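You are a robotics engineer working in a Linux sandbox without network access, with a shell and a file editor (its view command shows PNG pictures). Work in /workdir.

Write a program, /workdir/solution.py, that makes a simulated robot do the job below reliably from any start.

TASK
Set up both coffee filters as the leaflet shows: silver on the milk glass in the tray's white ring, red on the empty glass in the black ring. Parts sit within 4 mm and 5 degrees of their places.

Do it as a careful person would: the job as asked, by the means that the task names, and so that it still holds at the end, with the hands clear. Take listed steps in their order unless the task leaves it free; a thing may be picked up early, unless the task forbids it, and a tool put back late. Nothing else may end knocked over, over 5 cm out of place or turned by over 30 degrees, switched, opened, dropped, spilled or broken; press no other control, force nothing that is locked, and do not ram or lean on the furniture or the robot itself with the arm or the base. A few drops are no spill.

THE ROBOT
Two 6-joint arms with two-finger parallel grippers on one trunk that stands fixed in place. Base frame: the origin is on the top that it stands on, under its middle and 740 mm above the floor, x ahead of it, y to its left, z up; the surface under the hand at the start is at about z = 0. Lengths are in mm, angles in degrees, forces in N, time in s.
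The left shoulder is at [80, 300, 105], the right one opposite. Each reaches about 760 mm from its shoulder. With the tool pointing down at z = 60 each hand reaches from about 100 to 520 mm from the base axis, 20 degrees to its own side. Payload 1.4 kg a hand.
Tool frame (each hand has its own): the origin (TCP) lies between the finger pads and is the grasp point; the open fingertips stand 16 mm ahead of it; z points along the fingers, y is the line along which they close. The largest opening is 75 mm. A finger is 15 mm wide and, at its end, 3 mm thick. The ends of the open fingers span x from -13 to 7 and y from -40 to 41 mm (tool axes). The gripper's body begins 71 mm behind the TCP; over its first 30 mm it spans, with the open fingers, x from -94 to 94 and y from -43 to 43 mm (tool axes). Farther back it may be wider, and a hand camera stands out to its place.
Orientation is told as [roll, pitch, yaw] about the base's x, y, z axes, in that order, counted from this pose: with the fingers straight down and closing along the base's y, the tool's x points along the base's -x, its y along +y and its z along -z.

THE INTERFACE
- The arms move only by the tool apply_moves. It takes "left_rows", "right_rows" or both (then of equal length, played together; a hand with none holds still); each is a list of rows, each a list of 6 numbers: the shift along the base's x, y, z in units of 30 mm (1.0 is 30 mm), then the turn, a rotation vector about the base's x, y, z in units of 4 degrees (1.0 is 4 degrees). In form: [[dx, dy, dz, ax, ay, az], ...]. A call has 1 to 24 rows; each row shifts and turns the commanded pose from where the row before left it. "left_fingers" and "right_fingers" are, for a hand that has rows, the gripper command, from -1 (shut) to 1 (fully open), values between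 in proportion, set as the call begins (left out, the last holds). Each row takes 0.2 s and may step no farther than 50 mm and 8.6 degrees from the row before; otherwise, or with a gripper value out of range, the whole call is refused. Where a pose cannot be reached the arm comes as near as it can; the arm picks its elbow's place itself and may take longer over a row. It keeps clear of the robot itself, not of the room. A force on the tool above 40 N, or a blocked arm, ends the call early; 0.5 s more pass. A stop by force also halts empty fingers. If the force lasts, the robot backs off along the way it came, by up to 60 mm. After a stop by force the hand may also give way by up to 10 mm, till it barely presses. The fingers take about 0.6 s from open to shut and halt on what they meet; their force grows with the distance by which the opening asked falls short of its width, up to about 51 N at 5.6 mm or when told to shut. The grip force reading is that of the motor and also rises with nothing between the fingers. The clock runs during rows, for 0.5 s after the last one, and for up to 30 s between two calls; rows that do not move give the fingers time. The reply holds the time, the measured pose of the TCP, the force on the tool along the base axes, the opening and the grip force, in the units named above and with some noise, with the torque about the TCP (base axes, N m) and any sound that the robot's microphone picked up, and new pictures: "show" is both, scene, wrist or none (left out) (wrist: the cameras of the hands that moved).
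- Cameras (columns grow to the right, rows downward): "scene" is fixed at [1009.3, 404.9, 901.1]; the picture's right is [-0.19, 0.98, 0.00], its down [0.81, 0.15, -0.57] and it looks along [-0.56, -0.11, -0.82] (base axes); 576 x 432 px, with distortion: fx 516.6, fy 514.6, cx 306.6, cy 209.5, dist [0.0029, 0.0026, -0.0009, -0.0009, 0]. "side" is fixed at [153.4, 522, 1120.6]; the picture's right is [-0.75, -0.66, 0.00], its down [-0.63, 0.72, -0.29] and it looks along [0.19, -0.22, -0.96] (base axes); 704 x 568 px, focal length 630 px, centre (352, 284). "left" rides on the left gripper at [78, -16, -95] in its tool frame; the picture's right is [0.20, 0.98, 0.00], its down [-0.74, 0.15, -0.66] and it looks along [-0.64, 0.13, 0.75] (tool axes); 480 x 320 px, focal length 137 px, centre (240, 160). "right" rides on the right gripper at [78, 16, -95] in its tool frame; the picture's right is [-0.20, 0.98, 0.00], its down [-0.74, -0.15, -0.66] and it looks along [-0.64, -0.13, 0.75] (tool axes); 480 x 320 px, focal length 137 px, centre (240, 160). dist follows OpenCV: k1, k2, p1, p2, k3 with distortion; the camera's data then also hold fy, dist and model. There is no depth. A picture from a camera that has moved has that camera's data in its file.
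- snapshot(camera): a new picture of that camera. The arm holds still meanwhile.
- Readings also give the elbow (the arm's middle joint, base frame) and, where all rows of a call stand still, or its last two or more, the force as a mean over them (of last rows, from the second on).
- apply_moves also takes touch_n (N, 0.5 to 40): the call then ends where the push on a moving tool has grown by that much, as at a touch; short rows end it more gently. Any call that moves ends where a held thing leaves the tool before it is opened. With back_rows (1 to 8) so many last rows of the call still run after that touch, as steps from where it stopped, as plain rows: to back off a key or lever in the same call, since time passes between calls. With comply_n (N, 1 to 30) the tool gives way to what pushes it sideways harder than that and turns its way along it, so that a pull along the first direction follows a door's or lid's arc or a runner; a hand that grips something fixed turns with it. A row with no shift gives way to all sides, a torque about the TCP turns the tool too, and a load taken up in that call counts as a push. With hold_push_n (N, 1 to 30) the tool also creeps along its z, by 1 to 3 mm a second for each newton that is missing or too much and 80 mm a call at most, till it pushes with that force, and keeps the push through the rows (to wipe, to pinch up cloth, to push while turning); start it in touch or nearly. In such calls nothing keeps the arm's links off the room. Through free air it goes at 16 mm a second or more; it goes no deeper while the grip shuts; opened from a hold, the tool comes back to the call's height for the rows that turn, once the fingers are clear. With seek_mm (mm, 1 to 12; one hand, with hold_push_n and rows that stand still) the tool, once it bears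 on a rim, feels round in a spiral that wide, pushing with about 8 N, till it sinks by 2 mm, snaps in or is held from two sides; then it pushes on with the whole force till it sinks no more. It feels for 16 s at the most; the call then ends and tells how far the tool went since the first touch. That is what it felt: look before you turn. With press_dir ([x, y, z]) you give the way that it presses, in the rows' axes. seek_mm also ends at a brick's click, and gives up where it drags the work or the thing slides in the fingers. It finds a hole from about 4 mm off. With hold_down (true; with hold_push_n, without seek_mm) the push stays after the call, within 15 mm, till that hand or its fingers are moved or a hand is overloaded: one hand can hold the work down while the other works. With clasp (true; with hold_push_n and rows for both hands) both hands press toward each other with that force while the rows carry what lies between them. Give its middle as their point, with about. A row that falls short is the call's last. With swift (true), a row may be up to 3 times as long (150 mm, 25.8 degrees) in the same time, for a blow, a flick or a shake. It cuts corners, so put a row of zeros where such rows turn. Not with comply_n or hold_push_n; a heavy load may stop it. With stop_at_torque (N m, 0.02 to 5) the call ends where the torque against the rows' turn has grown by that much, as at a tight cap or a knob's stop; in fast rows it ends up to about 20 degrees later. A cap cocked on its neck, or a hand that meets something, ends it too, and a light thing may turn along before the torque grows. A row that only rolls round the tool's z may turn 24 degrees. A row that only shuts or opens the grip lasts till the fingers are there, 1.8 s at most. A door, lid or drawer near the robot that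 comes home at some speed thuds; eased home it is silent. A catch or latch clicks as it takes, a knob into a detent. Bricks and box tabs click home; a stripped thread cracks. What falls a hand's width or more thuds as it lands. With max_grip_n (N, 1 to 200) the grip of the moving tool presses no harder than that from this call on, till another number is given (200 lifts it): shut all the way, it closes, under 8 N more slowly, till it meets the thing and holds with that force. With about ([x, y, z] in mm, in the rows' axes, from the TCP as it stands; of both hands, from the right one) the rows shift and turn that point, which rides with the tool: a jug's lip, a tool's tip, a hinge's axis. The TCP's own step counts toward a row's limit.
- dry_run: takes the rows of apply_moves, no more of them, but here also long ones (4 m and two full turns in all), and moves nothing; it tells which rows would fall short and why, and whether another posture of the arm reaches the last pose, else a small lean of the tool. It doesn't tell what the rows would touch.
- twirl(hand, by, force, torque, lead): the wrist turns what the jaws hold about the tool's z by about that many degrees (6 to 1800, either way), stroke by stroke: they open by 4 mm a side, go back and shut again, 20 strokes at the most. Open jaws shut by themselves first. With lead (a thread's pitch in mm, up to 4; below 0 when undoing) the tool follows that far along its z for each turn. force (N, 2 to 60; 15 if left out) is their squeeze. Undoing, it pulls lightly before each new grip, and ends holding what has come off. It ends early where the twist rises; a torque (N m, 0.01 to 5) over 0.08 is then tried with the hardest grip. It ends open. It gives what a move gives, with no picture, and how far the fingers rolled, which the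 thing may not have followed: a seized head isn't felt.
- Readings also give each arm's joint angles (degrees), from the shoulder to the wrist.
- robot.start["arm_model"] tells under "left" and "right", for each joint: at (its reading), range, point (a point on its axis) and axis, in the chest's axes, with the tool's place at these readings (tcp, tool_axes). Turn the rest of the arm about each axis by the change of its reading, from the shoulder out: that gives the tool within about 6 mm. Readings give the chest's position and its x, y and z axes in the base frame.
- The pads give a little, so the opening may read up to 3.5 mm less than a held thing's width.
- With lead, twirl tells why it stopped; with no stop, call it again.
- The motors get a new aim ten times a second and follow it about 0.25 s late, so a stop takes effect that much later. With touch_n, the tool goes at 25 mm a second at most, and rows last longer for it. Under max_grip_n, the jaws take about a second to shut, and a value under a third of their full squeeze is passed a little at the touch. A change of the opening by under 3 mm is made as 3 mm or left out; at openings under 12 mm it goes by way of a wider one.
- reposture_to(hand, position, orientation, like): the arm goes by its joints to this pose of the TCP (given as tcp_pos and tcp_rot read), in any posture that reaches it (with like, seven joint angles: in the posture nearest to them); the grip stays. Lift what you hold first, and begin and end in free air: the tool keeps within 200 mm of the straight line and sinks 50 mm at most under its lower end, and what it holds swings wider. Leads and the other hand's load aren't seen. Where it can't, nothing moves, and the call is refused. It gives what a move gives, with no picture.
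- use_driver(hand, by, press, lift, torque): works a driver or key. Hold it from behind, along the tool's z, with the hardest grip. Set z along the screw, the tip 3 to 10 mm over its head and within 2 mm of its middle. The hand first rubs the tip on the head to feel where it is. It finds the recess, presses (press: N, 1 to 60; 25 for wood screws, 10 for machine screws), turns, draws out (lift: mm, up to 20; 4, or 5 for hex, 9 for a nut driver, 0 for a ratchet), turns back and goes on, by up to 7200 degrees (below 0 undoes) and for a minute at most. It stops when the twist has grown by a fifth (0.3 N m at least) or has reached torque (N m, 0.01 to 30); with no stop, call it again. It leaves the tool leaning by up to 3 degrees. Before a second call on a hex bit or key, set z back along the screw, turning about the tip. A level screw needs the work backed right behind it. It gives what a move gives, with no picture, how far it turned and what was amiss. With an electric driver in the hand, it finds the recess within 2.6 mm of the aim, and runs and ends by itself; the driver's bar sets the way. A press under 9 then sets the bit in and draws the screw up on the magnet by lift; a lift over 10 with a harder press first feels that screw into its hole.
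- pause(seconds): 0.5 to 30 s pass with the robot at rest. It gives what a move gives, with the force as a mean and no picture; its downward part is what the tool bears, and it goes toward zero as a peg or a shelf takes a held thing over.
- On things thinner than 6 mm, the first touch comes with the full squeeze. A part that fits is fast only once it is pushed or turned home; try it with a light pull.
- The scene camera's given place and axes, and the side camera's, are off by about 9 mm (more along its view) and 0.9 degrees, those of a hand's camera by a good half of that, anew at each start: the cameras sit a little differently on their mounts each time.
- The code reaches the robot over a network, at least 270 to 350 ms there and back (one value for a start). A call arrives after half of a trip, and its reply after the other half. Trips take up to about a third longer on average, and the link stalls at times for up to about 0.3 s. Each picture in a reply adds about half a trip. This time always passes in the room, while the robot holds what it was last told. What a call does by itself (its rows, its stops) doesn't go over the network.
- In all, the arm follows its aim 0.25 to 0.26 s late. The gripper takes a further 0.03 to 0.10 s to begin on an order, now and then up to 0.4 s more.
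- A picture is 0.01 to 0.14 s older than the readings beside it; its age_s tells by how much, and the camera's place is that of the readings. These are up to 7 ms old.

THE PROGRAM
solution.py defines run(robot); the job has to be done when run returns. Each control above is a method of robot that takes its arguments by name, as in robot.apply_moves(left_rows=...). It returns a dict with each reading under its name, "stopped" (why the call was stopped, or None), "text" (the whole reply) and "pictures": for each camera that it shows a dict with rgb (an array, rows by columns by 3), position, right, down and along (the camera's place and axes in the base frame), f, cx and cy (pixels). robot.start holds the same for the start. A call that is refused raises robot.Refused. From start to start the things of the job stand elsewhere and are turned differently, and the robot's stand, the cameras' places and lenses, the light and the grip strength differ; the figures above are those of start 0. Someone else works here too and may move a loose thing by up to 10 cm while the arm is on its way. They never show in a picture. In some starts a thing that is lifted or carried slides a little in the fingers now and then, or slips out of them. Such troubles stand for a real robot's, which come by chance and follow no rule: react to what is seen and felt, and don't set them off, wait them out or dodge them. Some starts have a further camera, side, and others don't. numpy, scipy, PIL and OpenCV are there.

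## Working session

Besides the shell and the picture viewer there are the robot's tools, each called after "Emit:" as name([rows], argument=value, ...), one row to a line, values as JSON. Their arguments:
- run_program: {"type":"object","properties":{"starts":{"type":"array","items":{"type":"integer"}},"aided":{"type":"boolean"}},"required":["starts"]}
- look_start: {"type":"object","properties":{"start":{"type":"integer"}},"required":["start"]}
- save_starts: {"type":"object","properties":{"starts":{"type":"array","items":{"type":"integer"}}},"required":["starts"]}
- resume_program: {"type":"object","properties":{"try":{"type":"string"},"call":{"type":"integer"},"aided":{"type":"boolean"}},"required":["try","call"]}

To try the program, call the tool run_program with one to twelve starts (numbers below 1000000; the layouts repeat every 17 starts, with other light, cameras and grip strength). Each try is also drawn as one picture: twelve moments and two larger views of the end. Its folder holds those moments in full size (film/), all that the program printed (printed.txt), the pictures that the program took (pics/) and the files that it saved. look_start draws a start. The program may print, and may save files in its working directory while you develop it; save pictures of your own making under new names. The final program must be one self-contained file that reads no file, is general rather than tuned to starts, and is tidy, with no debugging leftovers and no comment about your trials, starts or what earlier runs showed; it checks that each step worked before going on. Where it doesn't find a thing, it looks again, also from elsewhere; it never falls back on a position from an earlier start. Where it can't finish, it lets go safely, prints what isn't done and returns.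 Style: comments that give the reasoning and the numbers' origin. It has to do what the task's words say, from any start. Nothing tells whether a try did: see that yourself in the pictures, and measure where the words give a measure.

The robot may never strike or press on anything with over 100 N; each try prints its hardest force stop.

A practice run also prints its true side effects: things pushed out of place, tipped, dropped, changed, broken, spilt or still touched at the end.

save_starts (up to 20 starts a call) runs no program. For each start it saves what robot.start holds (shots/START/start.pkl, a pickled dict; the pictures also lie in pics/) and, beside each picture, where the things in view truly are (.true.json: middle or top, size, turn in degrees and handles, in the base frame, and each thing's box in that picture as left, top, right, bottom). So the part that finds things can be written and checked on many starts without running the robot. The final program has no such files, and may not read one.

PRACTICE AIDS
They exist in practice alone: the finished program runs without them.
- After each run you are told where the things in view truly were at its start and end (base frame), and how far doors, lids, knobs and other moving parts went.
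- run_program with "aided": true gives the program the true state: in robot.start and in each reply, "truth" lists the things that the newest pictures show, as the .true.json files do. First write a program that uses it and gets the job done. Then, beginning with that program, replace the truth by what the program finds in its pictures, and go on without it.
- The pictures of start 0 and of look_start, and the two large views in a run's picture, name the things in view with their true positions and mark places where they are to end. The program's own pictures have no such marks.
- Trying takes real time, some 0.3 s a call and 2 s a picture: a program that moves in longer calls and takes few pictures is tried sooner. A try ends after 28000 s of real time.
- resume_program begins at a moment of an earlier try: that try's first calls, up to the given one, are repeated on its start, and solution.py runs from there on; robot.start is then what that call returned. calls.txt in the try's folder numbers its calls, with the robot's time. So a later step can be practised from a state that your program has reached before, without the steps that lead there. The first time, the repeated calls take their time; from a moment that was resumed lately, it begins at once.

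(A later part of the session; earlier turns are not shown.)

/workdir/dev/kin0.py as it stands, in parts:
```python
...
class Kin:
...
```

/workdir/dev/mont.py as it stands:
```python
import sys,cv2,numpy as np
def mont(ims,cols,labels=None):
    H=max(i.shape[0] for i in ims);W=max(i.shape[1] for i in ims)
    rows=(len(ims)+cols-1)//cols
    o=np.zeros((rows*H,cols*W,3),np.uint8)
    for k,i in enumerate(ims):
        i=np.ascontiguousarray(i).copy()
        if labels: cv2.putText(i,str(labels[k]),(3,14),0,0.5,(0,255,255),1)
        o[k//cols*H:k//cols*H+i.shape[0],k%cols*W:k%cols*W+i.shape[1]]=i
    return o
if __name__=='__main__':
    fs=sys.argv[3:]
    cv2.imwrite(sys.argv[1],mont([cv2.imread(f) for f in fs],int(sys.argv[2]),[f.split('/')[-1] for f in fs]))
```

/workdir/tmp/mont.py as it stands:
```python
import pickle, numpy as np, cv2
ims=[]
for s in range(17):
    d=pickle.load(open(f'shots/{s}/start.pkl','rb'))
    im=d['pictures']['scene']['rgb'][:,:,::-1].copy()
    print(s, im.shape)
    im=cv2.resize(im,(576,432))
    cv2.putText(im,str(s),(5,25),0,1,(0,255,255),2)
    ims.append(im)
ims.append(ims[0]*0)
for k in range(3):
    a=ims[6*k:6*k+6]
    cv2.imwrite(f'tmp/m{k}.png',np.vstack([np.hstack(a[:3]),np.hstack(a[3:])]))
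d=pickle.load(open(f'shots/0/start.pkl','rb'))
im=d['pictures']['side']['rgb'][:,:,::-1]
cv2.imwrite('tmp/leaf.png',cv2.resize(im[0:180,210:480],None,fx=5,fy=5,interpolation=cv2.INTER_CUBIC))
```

View /workdir/tmp/m.png

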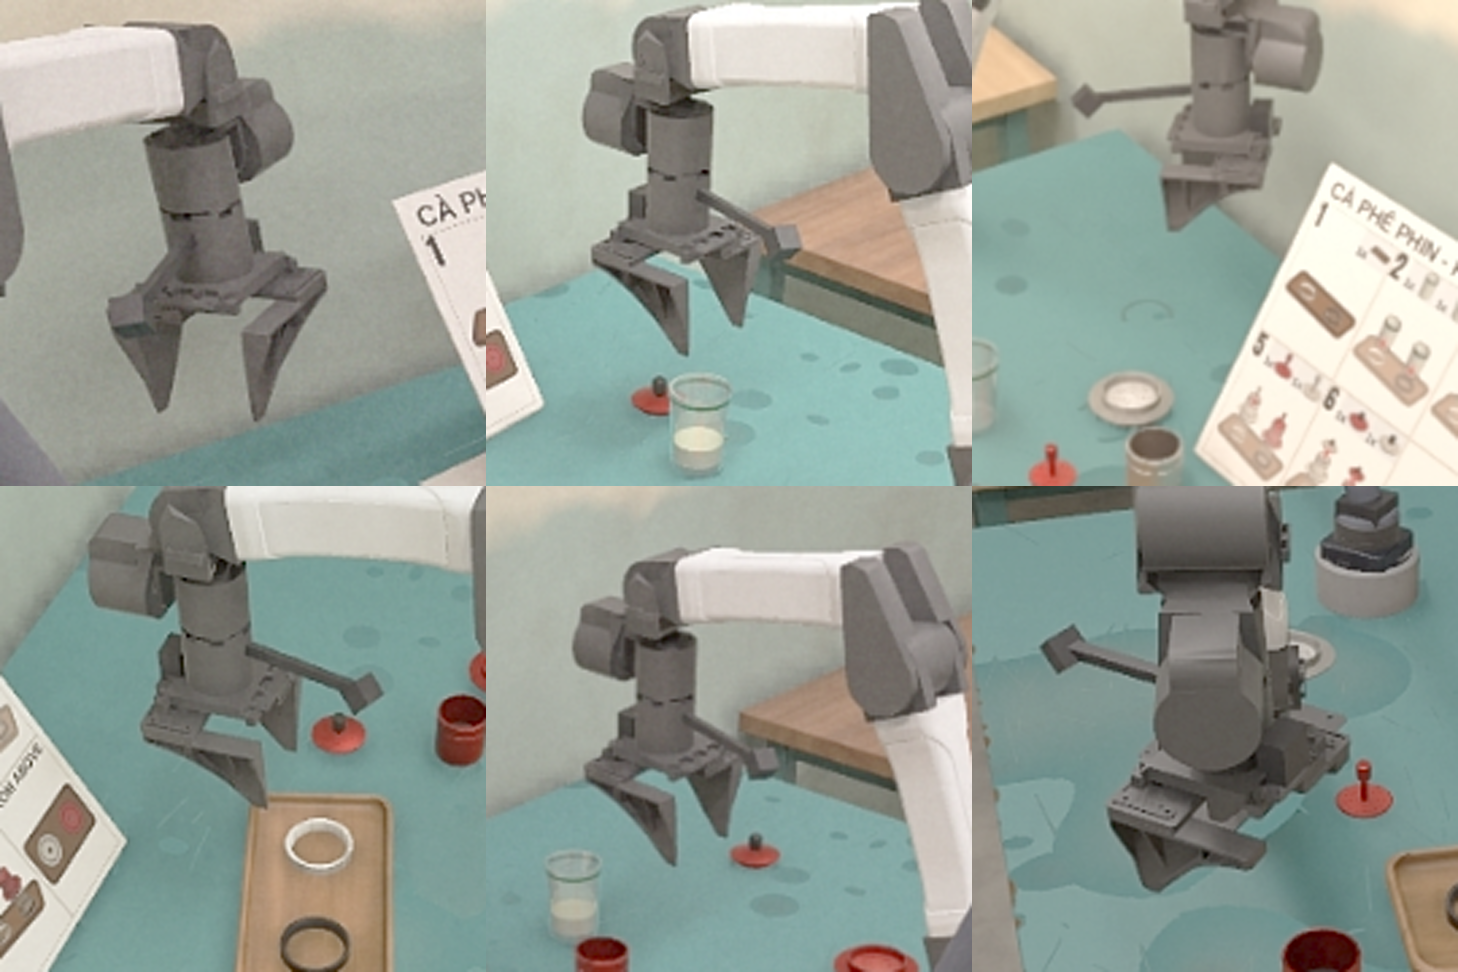

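```bash
cd /workdir; cat > dev/kin.py <<'E'
import numpy as np
from scipy.spatial.transform import Rotation as Rot
R0=np.diag([-1.,1,-1])
SIDE={'left':1,'right':-1}
LIM=np.array([[-148,173],[-88,118],[2,175],[-88,88],[2,178],[-118,118.]])
def rx(a): c,s=np.cos(np.radians(a)),np.sin(np.radians(a)); return np.array([[1,0,0],[0,c,-s],[0,s,c]])
def ry(a): c,s=np.cos(np.radians(a)),np.sin(np.radians(a)); return np.array([[c,0,s],[0,1,0],[-s,0,c]])
def rz(a): c,s=np.cos(np.radians(a)),np.sin(np.radians(a)); return np.array([[c,-s,0],[s,c,0],[0,0,1]])
def fk(h,q,full=False):
    s=SIDE[h]
    b=np.array([60,300.*s,105]); R1=rz(-s*q[0]); S=b+R1@[20,0,0]
    R2=R1@ry(q[1]); E=S+R2@[0,0,264]
    R3=R2@ry(q[2]-90); W=E+R3@[245,0,60]
    R4=R3@ry(q[3]-90); V=W+R4@[0,0,-74]
    R5=R4@rx(s*(q[4]-90)); R6=R5@rz(s*q[5])
    p=V+R6@[-44,0,-166.3]
    if full: return p,R6@R0,np.array([b,S,E,W,V,V]),np.array([[0,0,-s],R1[:,1],R1[:,1],R1[:,1],s*R4[:,0],s*R5[:,2]])
    return p,R6@R0
def ik(h,p,R):
    s=SIDE[h]; R6=R@R0
    V=np.asarray(p)-R6@[-44,0,-166.3]-[60,300*s,105]
    az=np.degrees(np.arctan2(V[1],V[0])); M=rz(-az)@R6
    pitch,b,c=Rot.from_matrix(M).as_euler('YXZ',degrees=True)
    W=np.array([np.hypot(V[0],V[1])-20,0,V[2]])-ry(pitch)@[0,0,-74]
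    d=np.hypot(W[0],W[2]); L=np.hypot(245,60)
    cs=(d*d-264**2-L*L)/(2*264*L)
    if abs(cs)>1: return None
    bend=np.arccos(cs)
    q2=np.degrees(np.arctan2(W[0],W[2])-np.arctan2(L*np.sin(bend),264+L*cs))
    q3=np.degrees(bend+np.arctan2(60,245))
    return np.array([-s*az,q2,q3,pitch+180-q2-q3,90+s*b,s*c])
def ok(q,m=3): return q is not None and np.all(q>LIM[:,0]+m) and np.all(q<LIM[:,1]-m)
def toolR(az,tilt,roll=0): return rz(az)@ry(-tilt)@rz(roll)@R0
def rpy2R(r): return rz(r[2])@ry(r[1])@rx(r[0])@R0
def base(h): return np.array([60,300.*SIDE[h]])
CAM={'left':np.array([78,-16,-95.]),'right':np.array([78,16,-95.])}
E
cat > dev/ex.py <<'E'
import pickle,numpy as np
from kin import *
class Ex:
    def __init__(s,robot):
        s.r=robot; s.last=robot.start; s.log=[('start',{},robot.start)]
        s.cmd={h:s.pose(h) for h in SIDE}
        s.truth={t['name']:t for t in robot.start.get('truth',[])}
    def pose(s,h): return np.array(s.last[h+'_tcp_pos']),rpy2R(s.last[h+'_tcp_rot'])
    def call(s,name,tag='',**k):
        r=getattr(s.r,name)(**k)
        if name!='dry_run':
            s.last={**s.last,**r}
            for t in r.get('truth',[]) or []: s.truth[t['name']]=t
        s.log.append((tag or name,dict(k,cmd={h:(c[0].copy(),c[1].copy()) for h,c in s.cmd.items()}),r))
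        return r
    def path(s,h,poses,tag='',hold=1,**k):
        rows=[];p0,Rc=s.cmd[h]
        for p,R in poses:
            rows.append([float(x) for x in np.r_[(p-p0)/30,Rot.from_matrix(R@Rc.T).as_rotvec(degrees=True)/4]]); p0,Rc=p,R
        rows+=[[0.]*6]*hold
        s.cmd[h]=(p0,Rc)
        while rows:
            kk=dict(k)
            if len(rows)>24: kk.pop('show',None)
            r=s.call('apply_moves',tag,**{h+'_rows':rows[:24]},**kk); rows=rows[24:]
            for key in r:
                if 'reach' in key or 'short' in key: print('!!',key,r[key])
            if r['stopped']: print('STOP',r['stopped']); break
        q,Rq=s.pose(h)
        print(tag,h,'cmd',p0.round(1),'err',(q-p0).round(1),Rot.from_matrix(Rq@Rc.T).as_rotvec(degrees=True).round(1),'F',r[h+'_contact_force'],'w',r[h+'_width'],r[h+'_finger_force'],'t',r['time_s'])
        if r['stopped']: s.cmd[h]=(q,Rq)
        return r
    def lin(s,h,p,R,tag='',step=30,rstep=6,**k):
        p=np.array(p,float); p0,Rc=s.cmd[h]
        rv=Rot.from_matrix(R@Rc.T).as_rotvec(degrees=True)
        n=int(max(1,np.ceil(np.linalg.norm(p-p0)/step),np.ceil(np.linalg.norm(rv)/rstep)))
        return s.path(h,[(p0+(p-p0)*t,Rot.from_rotvec(rv*t,degrees=True).as_matrix()@Rc) for t in np.arange(1,n+1)/n],tag,**k)
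    def jnt(s,h,qs,tag='',step=35,rstep=7,**k):
        q0=ik(h,*s.cmd[h]); poses=[]
        for q in qs:
            n=1
            while True:
                P=[fk(h,q0+(q-q0)*t) for t in np.arange(n+1)/n]
                if all(np.linalg.norm(a[0]-b[0])<step and np.degrees(Rot.from_matrix(a[1]@b[1].T).magnitude())<rstep for a,b in zip(P,P[1:])): break
                n+=1
            poses+=P[1:]; q0=q
        return s.path(h,poses,tag,**k)
    def high(s,h,p,R,z=190):
        """joint pose above p, tilted enough"""
        d=p[:2]-base(h); az=np.degrees(np.arctan2(d[1],d[0])); r=np.linalg.norm(d)
        t0=np.degrees(np.arccos(-R[2,2]))
        for rr in (r,r-30,r-60,r-100):
            for t in np.arange(t0,80,3):
                q=ik(h,np.r_[base(h)+d/r*rr,z],toolR(az,t))
                if ok(q): return q
    def over(s,h,p,R,tag='',**k):
        q=ik(h,p,R)
        if not ok(q): print('skip',tag,q); return None
        return s.jnt(h,[s.high(h,*s.cmd[h]),s.high(h,np.array(p),R),q],tag,**k)
    def save(s,name='log.pkl'): pickle.dump(s.log,open(name,'wb'))
E
cat > tmp/b.py <<'E'
import pickle,numpy as np,sys,cv2
sys.path.insert(0,'dev')
import kin0; from kin import *
np.set_printoptions(precision=2,suppress=True,linewidth=150)
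st=pickle.load(open(f'shots/0/start.pkl','rb'))
for h in SIDE:
    K=kin0.Kin(st['arm_model'][h],np.array([0,0,105.]))
    q=np.array([30,20,70,50,110,40.])
    p,R=fk(h,q);p2,R2=K.fk(q); print(p-p2,np.abs(R-R2).max(),ik(h,p,R))
for t in (0,10,15,20,25,30,40,50,60,70):
    print(t,[ (z,(lambda a:(min(a),max(a)) if a else None)([r for r in range(80,800,5) if ok(ik('left',[60+r,300,z],toolR(0,t)))])) for z in (20,70,130,160,190,220)])
for s in range(17):
    st=pickle.load(open(f'shots/{s}/start.pkl','rb'))
    print(s,[round(cv2.Laplacian(cv2.GaussianBlur(st['pictures'][c]['rgb'][230:300,150:330,1].astype(float),(0,0),0.7),cv2.CV_64F).std(),1) for c in SIDE],end='; ')
E
python3 tmp/b.py
```

```text
[ 0.02 -0.04 -0.01] 0.00014243071050890066 [ 30.  20.  70.  50. 110.  40.]
[-0.    0.11 -0.08] 9.506849481805135e-05 [ 30.  20.  70.  50. 110.  40.]
0 [(20, (80, 460)), (70, (80, 425)), (130, (95, 360)), (160, (165, 285)), (190, None), (220, None)]
10 [(20, (80, 505)), (70, (80, 485)), (130, (80, 440)), (160, (110, 405)), (190, (170, 345)), (220, None)]
15 [(20, (80, 530)), (70, (80, 510)), (130, (80, 475)), (160, (95, 445)), (190, (140, 405)), (220, (210, 330))]
20 [(20, (80, 550)), (70, (80, 530)), (130, (80, 500)), (160, (85, 480)), (190, (115, 445)), (220, (165, 400))]
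25 [(20, (80, 575)), (70, (80, 555)), (130, (80, 525)), (160, (80, 505)), (190, (100, 480)), (220, (135, 445))]
30 [(20, (80, 595)), (70, (80, 575)), (130, (80, 550)), (160, (80, 530)), (190, (90, 510)), (220, (115, 480))]
40 [(20, (110, 640)), (70, (80, 625)), (130, (80, 595)), (160, (80, 580)), (190, (80, 560)), (220, (85, 535))]
50 [(20, (155, 680)), (70, (130, 665)), (130, (100, 645)), (160, (100, 630)), (190, (100, 610)), (220, (100, 590))]
60 [(20, (275, 715)), (70, (175, 705)), (130, (140, 685)), (160, (125, 675)), (190, (125, 660)), (220, (125, 640))]
70 [(20, (325, 745)), (70, (275, 735)), (130, (190, 725)), (160, (170, 715)), (190, (145, 700)), (220, (145, 685))]
0 [np.float64(7.3), np.float64(10.7)]; 1 [np.float64(13.6), np.float64(9.4)]; 2 [np.float64(6.2), np.float64(7.4)]; 3 [np.float64(8.5), np.float64(10.7)]; 4 [np.float64(5.1), np.float64(4.9)]; 5 [np.float64(7.1), np.float64(11.4)]; 6 [np.float64(16.2), np.float64(11.4)]; 7 [np.float64(13.0), np.float64(7.4)]; 8 [np.float64(11.8), np.float64(6.4)]; 9 [np.float64(13.4), np.float64(8.9)]; 10 [np.float64(11.8), np.float64(7.2)]; 11 [np.float64(4.4), np.float64(9.3)]; 12 [np.float64(7.3), np.float64(11.1)]; 13 [np.float64(5.2), np.float64(12.0)]; 14 [np.float64(11.4), np.float64(16.2)]; 15 [np.float64(5.5), np.float64(10.2)]; 16 [np.float64(9.8), np.float64(7.5)]; 
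```

```bash
cd /workdir; cat > dev/coll0.py <<'E'
import numpy as np
from kin import *
def grip_pts(h,w=75):
    P=[]
    for s in(1,-1):
        for t in np.linspace(0,1,6):
            tip=np.array([-3,s*(w/2+1.5),16])
            for b in([7,s*w/2,-58],[7,s*(w/2+30),-58],[-60,s*(w/2+50),-58],[-60,s*w/2,-58]):
                P.append(tip+(np.array(b)-tip)*t)
    for x in(-94,-50,-5):
        for y in np.linspace(-60,60,5):
            for z in(-60,-100): P.append([x,y,z])
    c=CAM[h]
    for d in np.vstack([np.eye(3),-np.eye(3)]): P.append(c+16*d)
    for t in np.linspace(0,1,5): P.append(c+(np.array([-20,0,-130])-c)*t)
    return np.array(P,float)
def clearance(P,truth,skip=()):
    d=P[:,2].min()
    for n,t in truth.items():
        if n in skip: continue
        c=np.array(t['centre']);sz=t['size'];top=t['foot_top_z'][1]
        if n in('leaflet','coffee tray'):
            Q=(P-[c[0],c[1],0])@rz(t['yaw'])
            e=np.linalg.norm(np.maximum(np.c_[np.abs(Q[:,0])-sz[0]/2,np.abs(Q[:,1])-sz[1]/2,Q[:,2]-top],0),axis=1)
        else:
            e=np.hypot(np.maximum(np.linalg.norm(P[:,:2]-c[:2],axis=1)-sz[0]/2,0),np.maximum(P[:,2]-top,0))
        d=min(d,e.min())
    return d
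E
cat > dev/e2.py <<'E'
import numpy as np
from kin import *; from ex import Ex; from coll0 import *
def run(robot):
    e=Ex(robot); rng=np.random.default_rng(0)
    try:
        for h in SIDE:
            names=[n for n,t in e.truth.items() if n!='leaflet' and (t['centre'][1]*SIDE[h]>-20)]
            names.sort(key=lambda n:np.arctan2(*(np.array(e.truth[n]['centre'][:2])-base(h))[::-1]))
            G=grip_pts(h)
            for n in names:
                for lo,hi,dlo,dhi in((0,15,90,150),(20,40,70,110),(40,60,60,100)):
                    c=np.array(e.truth[n]['centre'])
                    for it in range(3000):
                        d=c[:2]-base(h); az=np.degrees(np.arctan2(d[1],d[0]))+rng.uniform(-20,20)
                        R=toolR(az,rng.uniform(lo,hi),rng.uniform(-20,20))
                        ray=np.array([rng.uniform(-0.6,0.3),rng.uniform(-0.6,0.6),0.75]); ray/=np.linalg.norm(ray)
                        if ray@[-0.64,0,0.75]<0.75: continue
                        if ray[0]/ray[2]<-0.5: continue
                        p=c-R@(CAM[h]+ray*rng.uniform(dlo,dhi+it/50))
                        q=ik(h,p,R)
                        if not ok(q,6): continue
                        qh=e.high(h,p,R)
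                        if qh is None: continue
                        if min(clearance(G@RR.T+pp,e.truth) for pp,RR in[fk(h,q+(qh-q)*t) for t in np.linspace(0,1,8)])<22: continue
                        break
                    else: print('none',n,lo); continue
                    e.over(h,p,R,n,show='wrist',hold=3)
            e.over(h,np.r_[base(h)+[100,200*SIDE[h]],190],toolR(60*SIDE[h],20),'park')
    finally:
        e.save()
E
cat > solution.py <<'E'
import sys; sys.path.insert(0,'/workdir/dev')
from e2 import run
E
```

```text
(no output)
```

Emit:
run_program(starts=[6,14], aided=true)

```text
start 6: the program ran to its end; ended at 153 s after 39 calls; force stops 0; side effects: none; picture: runs/003_start6/film.png
truly, at the start (base frame, mm): coffee tray middle [256.0, -10.0, 10.0], turned -94.0 degrees; milk glass middle [509.0, -235.0, 41.0], turned -12.0 degrees; silver filter saucer middle [108.0, 94.0, 9.0], turned -14.0 degrees; silver filter chamber middle [226.0, 392.0, 26.0], turned -111.0 degrees; silver filter tamper middle [165.0, -189.0, 19.0], turned -88.0 degrees; silver filter lid middle [398.0, 145.0, 16.0], turned -116.0 degrees; empty glass middle [269.0, 232.0, 41.0], turned 74.0 degrees; red filter saucer middle [231.0, -376.0, 9.0], turned 93.0 degrees; red filter chamber middle [401.0, -160.0, 26.0], turned 116.0 degrees; red filter tamper middle [319.0, 361.0, 19.0], turned 150.0 degrees; red filter lid middle [478.0, -499.0, 16.0], turned -132.0 degrees; leaflet middle [610.0, 101.0, 133.0], turned -94.0 degrees
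truly, at the end (base frame, mm): coffee tray middle [256.0, -10.0, 10.0], turned -94.0 degrees; milk glass middle [509.0, -235.0, 41.0], turned -12.0 degrees; silver filter saucer middle [108.0, 94.0, 9.0], turned -14.0 degrees; silver filter chamber middle [226.0, 392.0, 26.0], turned -111.0 degrees; silver filter tamper middle [165.0, -189.0, 19.0], turned -88.0 degrees; silver filter lid middle [398.0, 145.0, 16.0], turned -116.0 degrees; empty glass middle [269.0, 232.0, 41.0], turned 74.0 degrees; red filter saucer middle [231.0, -376.0, 9.0], turned 93.0 degrees; red filter chamber middle [401.0, -160.0, 26.0], turned 116.0 degrees; red filter tamper middle [319.0, 361.0, 19.0], turned 150.0 degrees; red filter lid middle [478.0, -499.0, 16.0], turned -132.0 degrees
2.6 -244.4   65.4] err [-3.8  5.8 10.1] [ 0.3 -0.4  1.1] F [-3.7, 0.2, 0.5] w 75.0 0.0 t 113.3
milk glass right cmd [ 562.1 -264.9   86.2] err [ -3.2   1.4 -11.2] [0.1 2.  0.7] F [5.2, -0.4, 0.6] w 75.0 0.1 t 116.7
milk glass right cmd [ 564.8 -216.3   94.2] err [-0.2  0.4 11.8] [ 0.2 -0.6 -1.1] F [0.3, 0.7, 1.8] w 75.0 0.1 t 120.7
red filter chamber right cmd [ 426.3 -252.4   61.9] err [0.9 3.8 8.4] [ 0.3 -0.8  1. ] F [0.8, 0.5, 1.3] w 75.0 0.2 t 125.4
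red filter chamber right cmd [ 415.  -110.6   59.6] err [1.7 0.4 7.4] [ 1.   0.  -0.5] F [0.7, -0.2, 2.2] w 75.0 0.1 t 129.8
red filter chamber right cmd [ 439.8 -134.6   59.9] err [ 1.  -0.7  6.2] [ 1.2  0.1 -0.5] F [1.6, -0.3, 2.2] w 75.0 0.1 t 133.3
silver filter tamper right cmd [ 193.8 -136.2   73. ] err [ 2.4 -0.7  5.5] [ 0.2 -0.8 -1.3] F [0.9, -0.1, 1.7] w 75.0 0.0 t 138.1
silver filter tamper right cmd [ 231.6 -171.4   51. ] err [-2.6  2.1  2.4] [-0.3  0.6  1.4] F [0.1, 1.7, 1.7] w 75.0 0.1 t 142.5
!! right hand out of reach, approached as far as the arm can row 10 (row 10: the arm would meet the robot's body; short by 16.0 mm and 1.0 degrees)
silver filter tamper right cmd [ 201.3 -148.7   49.7] err [ 0.7 -0.8 98.4] [-3.1 -0.4 -8.7] F [-0.1, 1.8, 2.1] w 75.0 0.1 t 145.5
!! right hand out of reach, approached as far as the arm can row 9 (row 9: joint 4 at its end (1 is at the shoulder); short by 8.0 mm and 2.0 degrees)
coffee tray right cmd [275.9  19.5  61.8] err [-31.6 -92.  270.7] [ 19.  -18.8 -13.6] F [-1.3, 0.0, -4.5] w 75.0 0.0 t 148.3
!! right hand out of reach, approached as far as the arm can row 1 (row 1: joint 4 at its end (1 is at the shoulder); short by 32.0 mm and 1.0 degrees)
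coffee tray right cmd [300.3  13.2  61.4] err [-60.  -90.8 273.5] [-8.1 -6.  -7.8] F [-2.3, -1.1, -4.3] w 75.0 0.1 t 149.6
!! right hand out of reach, approached as far as the arm can row 1 (row 1: joint 4 at its end (1 is at the shoulder); short by 30.0 mm and 1.0 degrees)
coffee tray right cmd [271.6  46.3  59.8] err [ -31.2 -124.1  275. ] [ -7.2  12.6 -29.5] F [-1.1, -0.7, -3.0] w 75.0 0.0 t 150.8
!! right hand out of reach, approached as far as the arm can row 1 (row 1: joint 4 at its end (1 is at the shoulder); short by 31.0 mm and 4.0 degrees)
!! right hand out of reach, approached as far as the arm can row 1 (row 1: joint 4 at its end (1 is at the shoulder); short by 12.0 mm and 3.0 degrees)
park right cmd [ 160. -500.  190.] err [ 74.9 419.8 144. ] [ -7.  -18.9 102.8] F [3.1, 2.6, 3.4] w 75.0 0.0 t 153.0

start 14: the program ran to its end; ended at 102 s after 35 calls; force stops 0; side effects: none; picture: runs/003_start14/film.png
truly, at the start (base frame, mm): coffee tray middle [304.0, 87.0, 10.0], turned -90.0 degrees; milk glass middle [375.0, -260.0, 41.0], turned -119.0 degrees; silver filter saucer middle [459.0, 332.0, 9.0], turned 165.0 degrees; silver filter chamber middle [300.0, 294.0, 26.0], turned 15.0 degrees; silver filter tamper middle [141.0, 50.0, 19.0], turned 108.0 degrees; silver filter lid middle [133.0, 149.0, 16.0], turned 105.0 degrees; empty glass middle [444.0, 214.0, 41.0], turned -121.0 degrees; red filter saucer middle [271.0, -148.0, 9.0], turned -84.0 degrees; red filter chamber middle [159.0, -227.0, 26.0], turned -73.0 degrees; red filter tamper middle [210.0, 342.0, 19.0], turned 177.0 degrees; red filter lid middle [481.0, -317.0, 16.0], turned 90.0 degrees; leaflet middle [628.0, -8.0, 133.0], turned -83.0 degrees
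truly, at the end (base frame, mm): coffee tray middle [304.0, 87.0, 10.0], turned -90.0 degrees; milk glass middle [375.0, -260.0, 41.0], turned -119.0 degrees; silver filter saucer middle [459.0, 332.0, 9.0], turned 165.0 degrees; silver filter chamber middle [300.0, 294.0, 26.0], turned 15.0 degrees; silver filter tamper middle [141.0, 50.0, 19.0], turned 108.0 degrees; silver filter lid middle [133.0, 149.0, 16.0], turned 105.0 degrees; empty glass middle [444.0, 214.0, 41.0], turned -121.0 degrees; red filter saucer middle [271.0, -148.0, 9.0], turned -84.0 degrees; red filter chamber middle [159.0, -227.0, 26.0], turned -73.0 degrees; red filter tamper middle [210.0, 342.0, 19.0], turned 177.0 degrees; red filter lid middle [481.0, -317.0, 16.0], turned 90.0 degrees; leaflet middle [628.0, -8.0, 133.0], turned -83.0 degrees
t 4 at its end (1 is at the shoulder); short by 28.0 mm and 2.0 degrees)
red filter tamper left cmd [259.5 384.6  54. ] err [  54.9 -311.3  227.2] [ 15.1  22.1 -62.3] F [-1.7, 1.5, -3.6] w 75.0 0.1 t 48.9
!! left hand out of reach, approached as far as the arm can row 1 (row 1: joint 4 at its end (1 is at the shoulder); short by 33.0 mm and 2.0 degrees)
park left cmd [160. 500. 190.] err [ 154.4 -426.6   91.3] [  4.3  -6.5 -99.6] F [-2.0, 1.0, -1.3] w 75.0 0.1 t 50.1
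red filter lid right cmd [ 498.4 -375.8   56.9] err [1.4 2.2 9.6] [ 0.  -0.7  1.1] F [-0.3, -0.2, 1.5] w 75.0 0.0 t 53.5
red filter lid right cmd [ 538.  -354.7   60.8] err [-1.4  0.4 -6. ] [-0.1  1.6 -0.6] F [3.9, -0.3, 2.2] w 75.0 0.0 t 57.2
red filter lid right cmd [ 530.2 -358.8   67. ] err [-0.2 -1.1  8.3] [ 1.  -0.7 -0.3] F [0.7, -0.2, 2.2] w 75.0 0.2 t 61.2
milk glass right cmd [ 429.8 -238.9  107.9] err [ 0.3 -0.5 -3.1] [ 0.5  1.2 -0.7] F [4.1, 2.0, 1.5] w 75.0 0.1 t 65.6
milk glass right cmd [ 415.6 -245.    83.3] err [0.7 0.1 5. ] [-0.3 -0.  -0.6] F [1.4, 1.3, 1.2] w 75.0 0.0 t 69.3
milk glass right cmd [ 423.7 -273.4   99.4] err [-0.3  2.6  5.5] [-0.6 -0.3  0.9] F [-0.3, 0.0, 1.6] w 75.0 0.0 t 73.1
red filter saucer right cmd [ 367.  -154.3   46.5] err [ 1.9 -2.4  7.8] [ 0.  -0.9 -1. ] F [1.1, 0.4, 1.1] w 75.0 0.1 t 78.0
red filter saucer right cmd [319.4 -98.7  53.1] err [ 1.1 -4.   2.8] [-0.7  0.2 -1.1] F [1.8, 0.8, 0.4] w 75.0 0.1 t 82.2
red filter saucer right cmd [ 324.7 -131.    63.8] err [0.5 0.7 4.6] [-0.  -0.  -0.4] F [-0.7, 0.1, 1.2] w 75.0 0.1 t 86.5
red filter chamber right cmd [ 223.5 -201.9   45.2] err [1.7 1.6 5.9] [ 0.9  0.  -0.2] F [0.9, -0.4, 1.5] w 75.0 0.0 t 91.0
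!! right hand out of reach, approached as far as the arm can row 11 (row 11: the arm would meet the robot's body; short by 23.0 mm and 0.0 degrees)
red filter chamber right cmd [ 201.7 -200.1   40. ] err [ 4.3  2.9 55.3] [-1.   0.7 -1.3] F [1.4, 1.1, 1.6] w 75.0 0.1 t 94.2
!! right hand out of reach, approached as far as the arm can row 13 (row 13: the arm would meet the robot's body; short by 27.0 mm and 4.0 degrees)
red filter chamber right cmd [ 198.2 -195.2   74.1] err [ 6.1  2.6 80.1] [ 0.8  2.4 -5.1] F [-1.7, 1.4, 2.2] w 75.0 0.1 t 97.9
!! right hand out of reach, approached as far as the arm can row 17 (row 17: joint 4 at its end (1 is at the shoulder); short by 16.0 mm and 5.0 degrees)
park right cmd [ 160. -500.  190.] err [57.3 52.8 79.7] [-4.5 -2.9  9.6] F [-0.9, 2.5, -3.3] w 75.0 0.1 t 102.3
```

```bash
cd /workdir; grep -c . runs/003_start6/printed.txt; grep -n "!!" runs/003_start6/printed.txt runs/003_start14/printed.txt | cut -c1-200 | grep body; head -22 runs/003_start6/printed.txt | cut -c1-130; python3 dev/mont.py tmp/m.png 4 $(ls runs/003_start6/pics/*_left.png | sed -n 2,17p);  python3 dev/mont.py tmp/m2.png 4 $(ls runs/003_start6/pics/*_right.png | sed -n 2,17p)
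```

```text
44
runs/003_start6/printed.txt:34:!! right hand out of reach, approached as far as the arm can row 10 (row 10: the arm would meet the robot's body; short by 16.0 mm and 1.0 degrees)
runs/003_start14/printed.txt:5:!! left hand out of reach, approached as far as the arm can row 13 (row 13: the arm would meet the robot's body; short by 10.0 mm and 1.0 degrees)
runs/003_start14/printed.txt:7:!! left hand out of reach, approached as far as the arm can row 11 (row 11: the arm would meet the robot's body; short by 5.0 mm and 0.0 degrees)
runs/003_start14/printed.txt:51:!! right hand out of reach, approached as far as the arm can row 11 (row 11: the arm would meet the robot's body; short by 23.0 mm and 0.0 degrees)
runs/003_start14/printed.txt:53:!! right hand out of reach, approached as far as the arm can row 13 (row 13: the arm would meet the robot's body; short by 27.0 mm and 4.0 degrees)
silver filter saucer left cmd [156.4  38.3  71.5] err [ 2.   1.2 -1.3] [ 0.8 -0.3  0.7] F [2.2, -3.3, 0.7] w 75.0 0.1 t 5.1
silver filter saucer left cmd [95.8 37.  39.9] err [ 1.4 -2.2  5. ] [-0.3 -1.  -0.4] F [-0.1, 0.8, 1.6] w 75.0 0.1 t 9.5
silver filter saucer left cmd [110.4  34.7  43.8] err [ 1.2 -0.8  4.9] [-0.  -0.3  0.6] F [-1.1, -0.7, 1.9] w 75.0 0.1 t 13.5
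coffee tray left cmd [290.5 -49.4  70.3] err [-1.4 -1.8  8.3] [-1.  -0.3 -0.6] F [0.4, -0.5, 1.8] w 75.0 0.0 t 18.2
coffee tray left cmd [261.4 -65.1  58.5] err [2.1 1.4 4.1] [-0.4  0.4  0.8] F [1.4, -1.0, 2.1] w 75.0 0.0 t 22.0
coffee tray left cmd [309.7 -33.   57.7] err [-0.4 -3.1  7.5] [-0.8  0.2  0.1] F [0.4, -0.6, 1.2] w 75.0 0.1 t 25.8
silver filter lid left cmd [387.9 122.   74.9] err [-0.3 -0.8 -3.7] [-0.   1.   0.6] F [2.9, -2.0, 1.0] w 75.0 0.0 t 30.9
silver filter lid left cmd [404.3  86.1  44.2] err [2.3 1.2 7.2] [ 0.2 -0.6  1.1] F [1.4, -0.5, 1.5] w 75.0 0.0 t 35.3
silver filter lid left cmd [440.2 134.   74.6] err [ 0.6 -1.6  7.3] [-0.1 -0.5  0.3] F [0.1, -1.2, 0.5] w 75.0 0.1 t 39.3
empty glass left cmd [318.5 205.3  66.9] err [1.7 0.2 6. ] [ 0.5 -0.9 -0.7] F [-0.1, -0.1, 1.3] w 75.0 0.2 t 43.6
empty glass left cmd [337.7 244.9  69.7] err [0.7 0.  2.4] [ 0.8 -0.1 -0.8] F [2.2, -1.7, 0.5] w 75.0 0.2 t 47.2
empty glass left cmd [321.4 224.8  79.9] err [0.4 0.5 5.3] [ 0.6 -0.5 -0.1] F [-0.6, -1.0, 1.9] w 75.0 0.0 t 51.4
red filter tamper left cmd [362.  385.8  68.5] err [ 2.6 -3.6  4.1] [-0.3 -0.4 -1.1] F [1.3, 0.3, 1.9] w 75.0 0.1 t 56.1
red filter tamper left cmd [343.2 425.3  44.5] err [ 2.8 -2.6  6.1] [ 0.  -0.6 -0.9] F [2.1, -0.6, 1.3] w 75.0 0.0 t 60.1
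red filter tamper left cmd [369.5 415.8  53.3] err [ 1.  -0.2  5. ] [ 0.8 -0.  -0.2] F [0.4, -0.7, 1.5] w 75.0 0.1 t 64.4
silver filter chamber left cmd [217.8 488.1  38.4] err [-0.2  3.5  5.6] [ 1.  -0.4  1. ] F [-0.1, 1.0, 1.3] w 75.0 0.1 t 69.5
silver filter chamber left cmd [250.6 443.   73.3] err [ 0.  -0.1  1.1] [-0.5  0.3 -0.2] F [0.8, 2.6, 1.8] w 75.0 0.1 t 73.9
silver filter chamber left cmd [262.7 413.9  87.9] err [-0.4 -0.2  2.5] [-0.2  0.3  0.6] F [1.4, -1.0, 1.7] w 75.0 0.1 t 77.5
park left cmd [160. 500. 190.] err [-0.6 -0.9 -3.4] [0.2 0.5 0.4] F [-0.1, -2.2, -3.3] w 75.0 0.1 t 81.2
red filter lid right cmd [ 479.8 -584.4   61. ] err [-0.1 -1.4  7.3] [ 0.1 -1.  -0.7] F [-5.6, 3.0, -1.9] w 75.0 0.1 t 85.8
red filter lid right cmd [ 531.9 -529.    53. ] err [ 0.7 -0.2 12.4] [-1.  -0.4  0.4] F [0.3, -0.6, 1.6] w 75.0 0.1 t 89.8
red filter lid right cmd [ 480.6 -567.5   54.6] err [ 0.2 -3.  10.5] [-0.  -0.1  0.6] F [0.2, -0.3, 1.5] w 75.0 0.1 t 94.1
```

View /workdir/tmp/m.png

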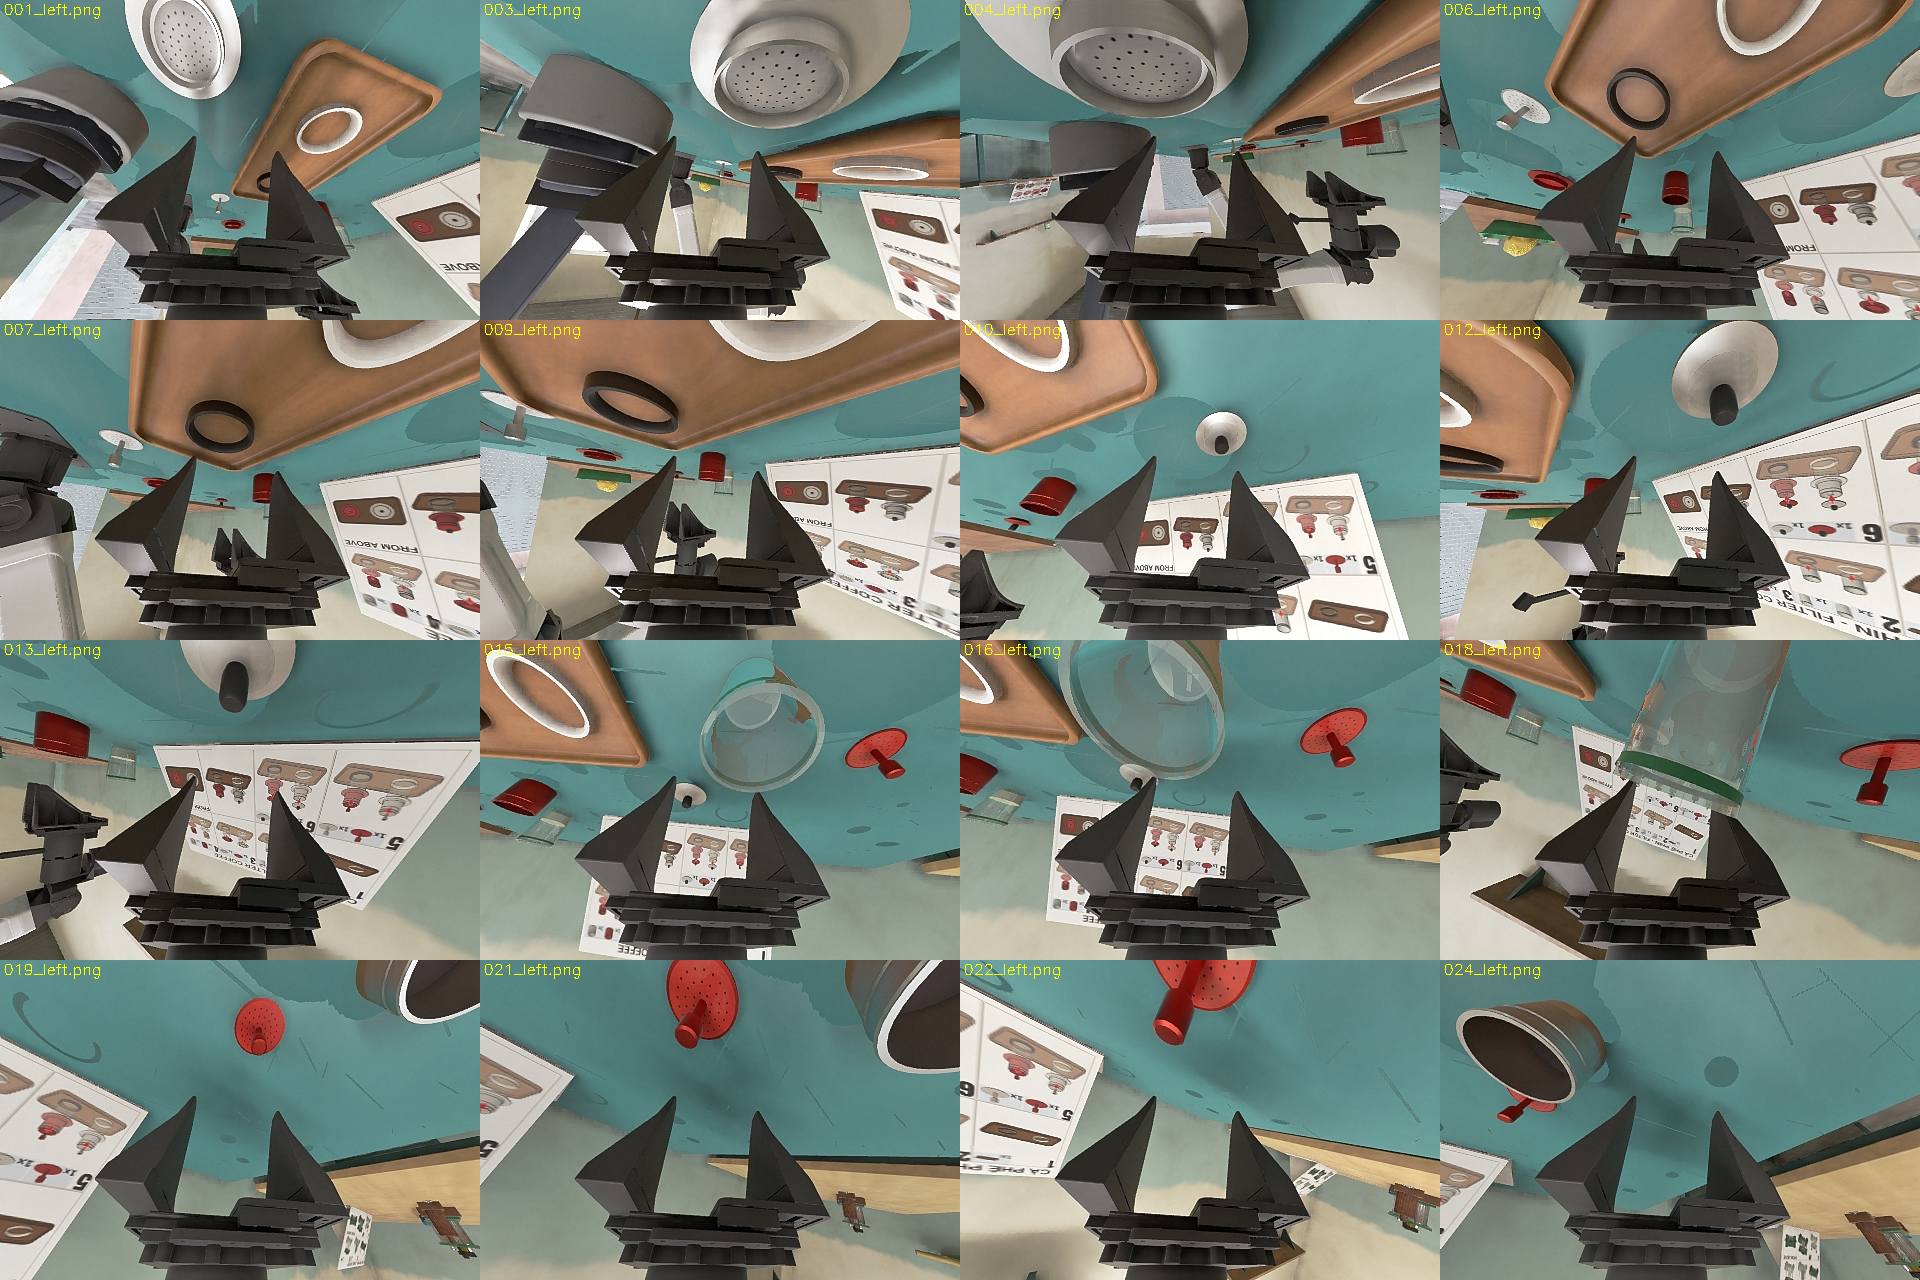

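View /workdir/tmp/m2.png

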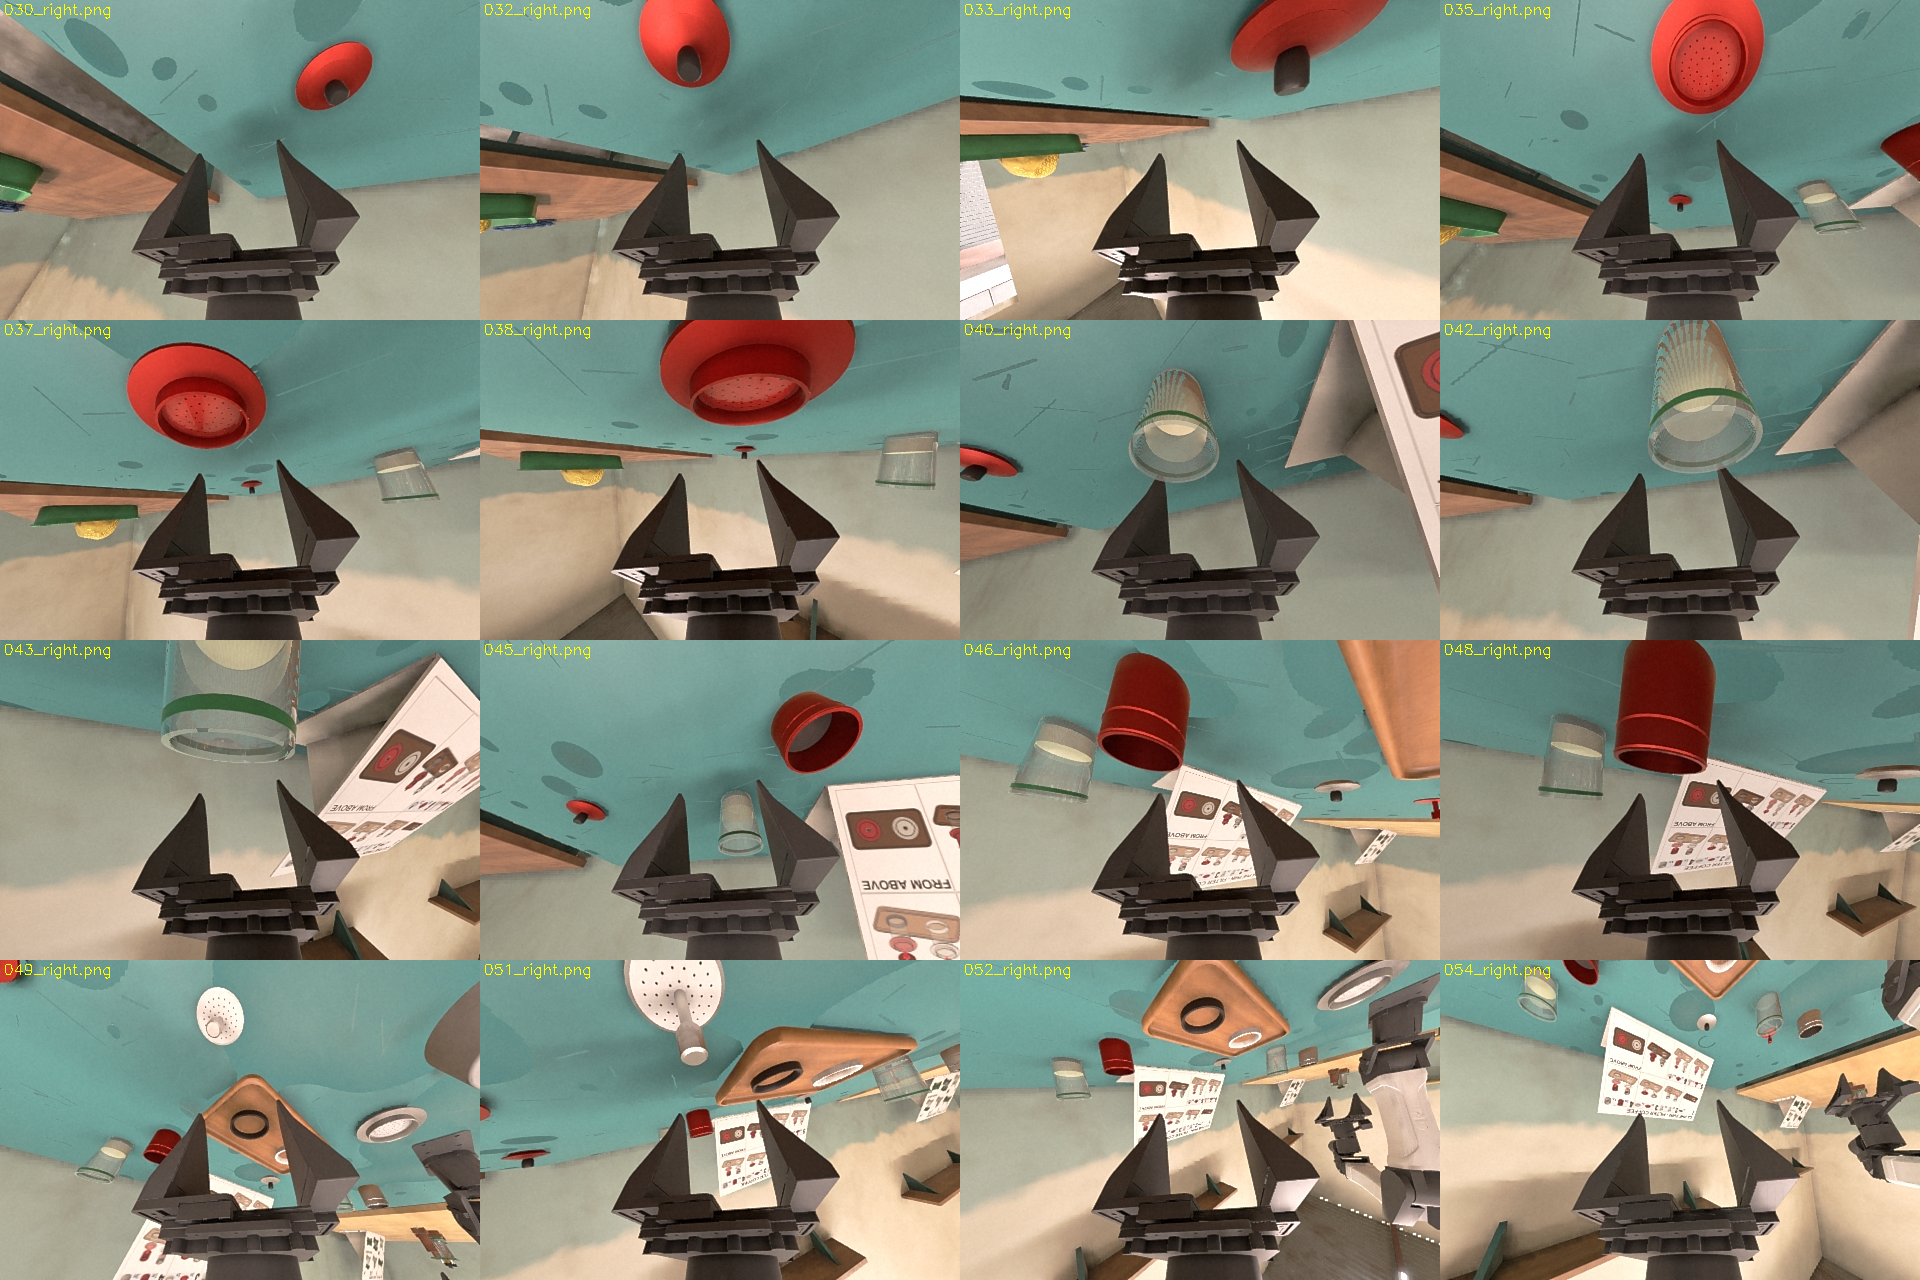

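```bash
cd /workdir; cat > dev/rect.py <<'E'
import pickle,numpy as np,cv2,sys
from kin import *
def rectify(pic,target,half=55,size=440,zc=None):
    """virtual level camera looking at target: metric in the vertical plane through target"""
    C=np.array(pic['position']); d=np.array(target,float)-C; d[2]=0; D=np.linalg.norm(d); d/=D
    r=np.cross(d,[0,0,1.])
    u=np.linspace(-half,half,size); U,V=np.meshgrid(u,u)
    X=np.array(target)+U[...,None]*r-V[...,None]*np.array([0,0,1.])-C
    z=X@pic['along']; x=X@pic['right']/z*pic['f']+pic['cx']-.5; y=X@pic['down']/z*pic['f']+pic['cy']-.5
    im=cv2.remap(pic['rgb'][:,:,::-1],x.astype('f4'),y.astype('f4'),cv2.INTER_CUBIC)
    return im,D,C[2]
E
cat > tmp/a.py <<'E'
import sys; sys.path.insert(0,'dev')
from rect import *; from mont import mont
ims=[];lab=[]
for run in('003_start6','003_start14'):
    L=pickle.load(open(f'runs/{run}/log.pkl','rb'))
    T={t['name']:t for t in L[0][2]['truth']}
    for i,(tag,k,r) in enumerate(L[1:],1):
        for c,p in r.get('pictures',{}).items():
            for n,t in T.items():
                if n in('leaflet','coffee tray'): continue
                d=np.array(t['centre'])-p['position']
                if d@p['along']<0.6*np.linalg.norm(d): continue
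                el=np.degrees(np.arctan2(-d[2],np.hypot(d[0],d[1])))
                if np.linalg.norm(d)<190 and el<32:
                    im,D,z=rectify(p,t['centre'],size=330)
                    ims.append(im);lab.append(f'{run[9:]}:{i} D{D:.0f} z{z:.0f}')
print(len(ims))
cv2.imwrite('tmp/m.png',mont(ims[:20],5,lab))
E
python3 tmp/a.py
```

```text
9
```

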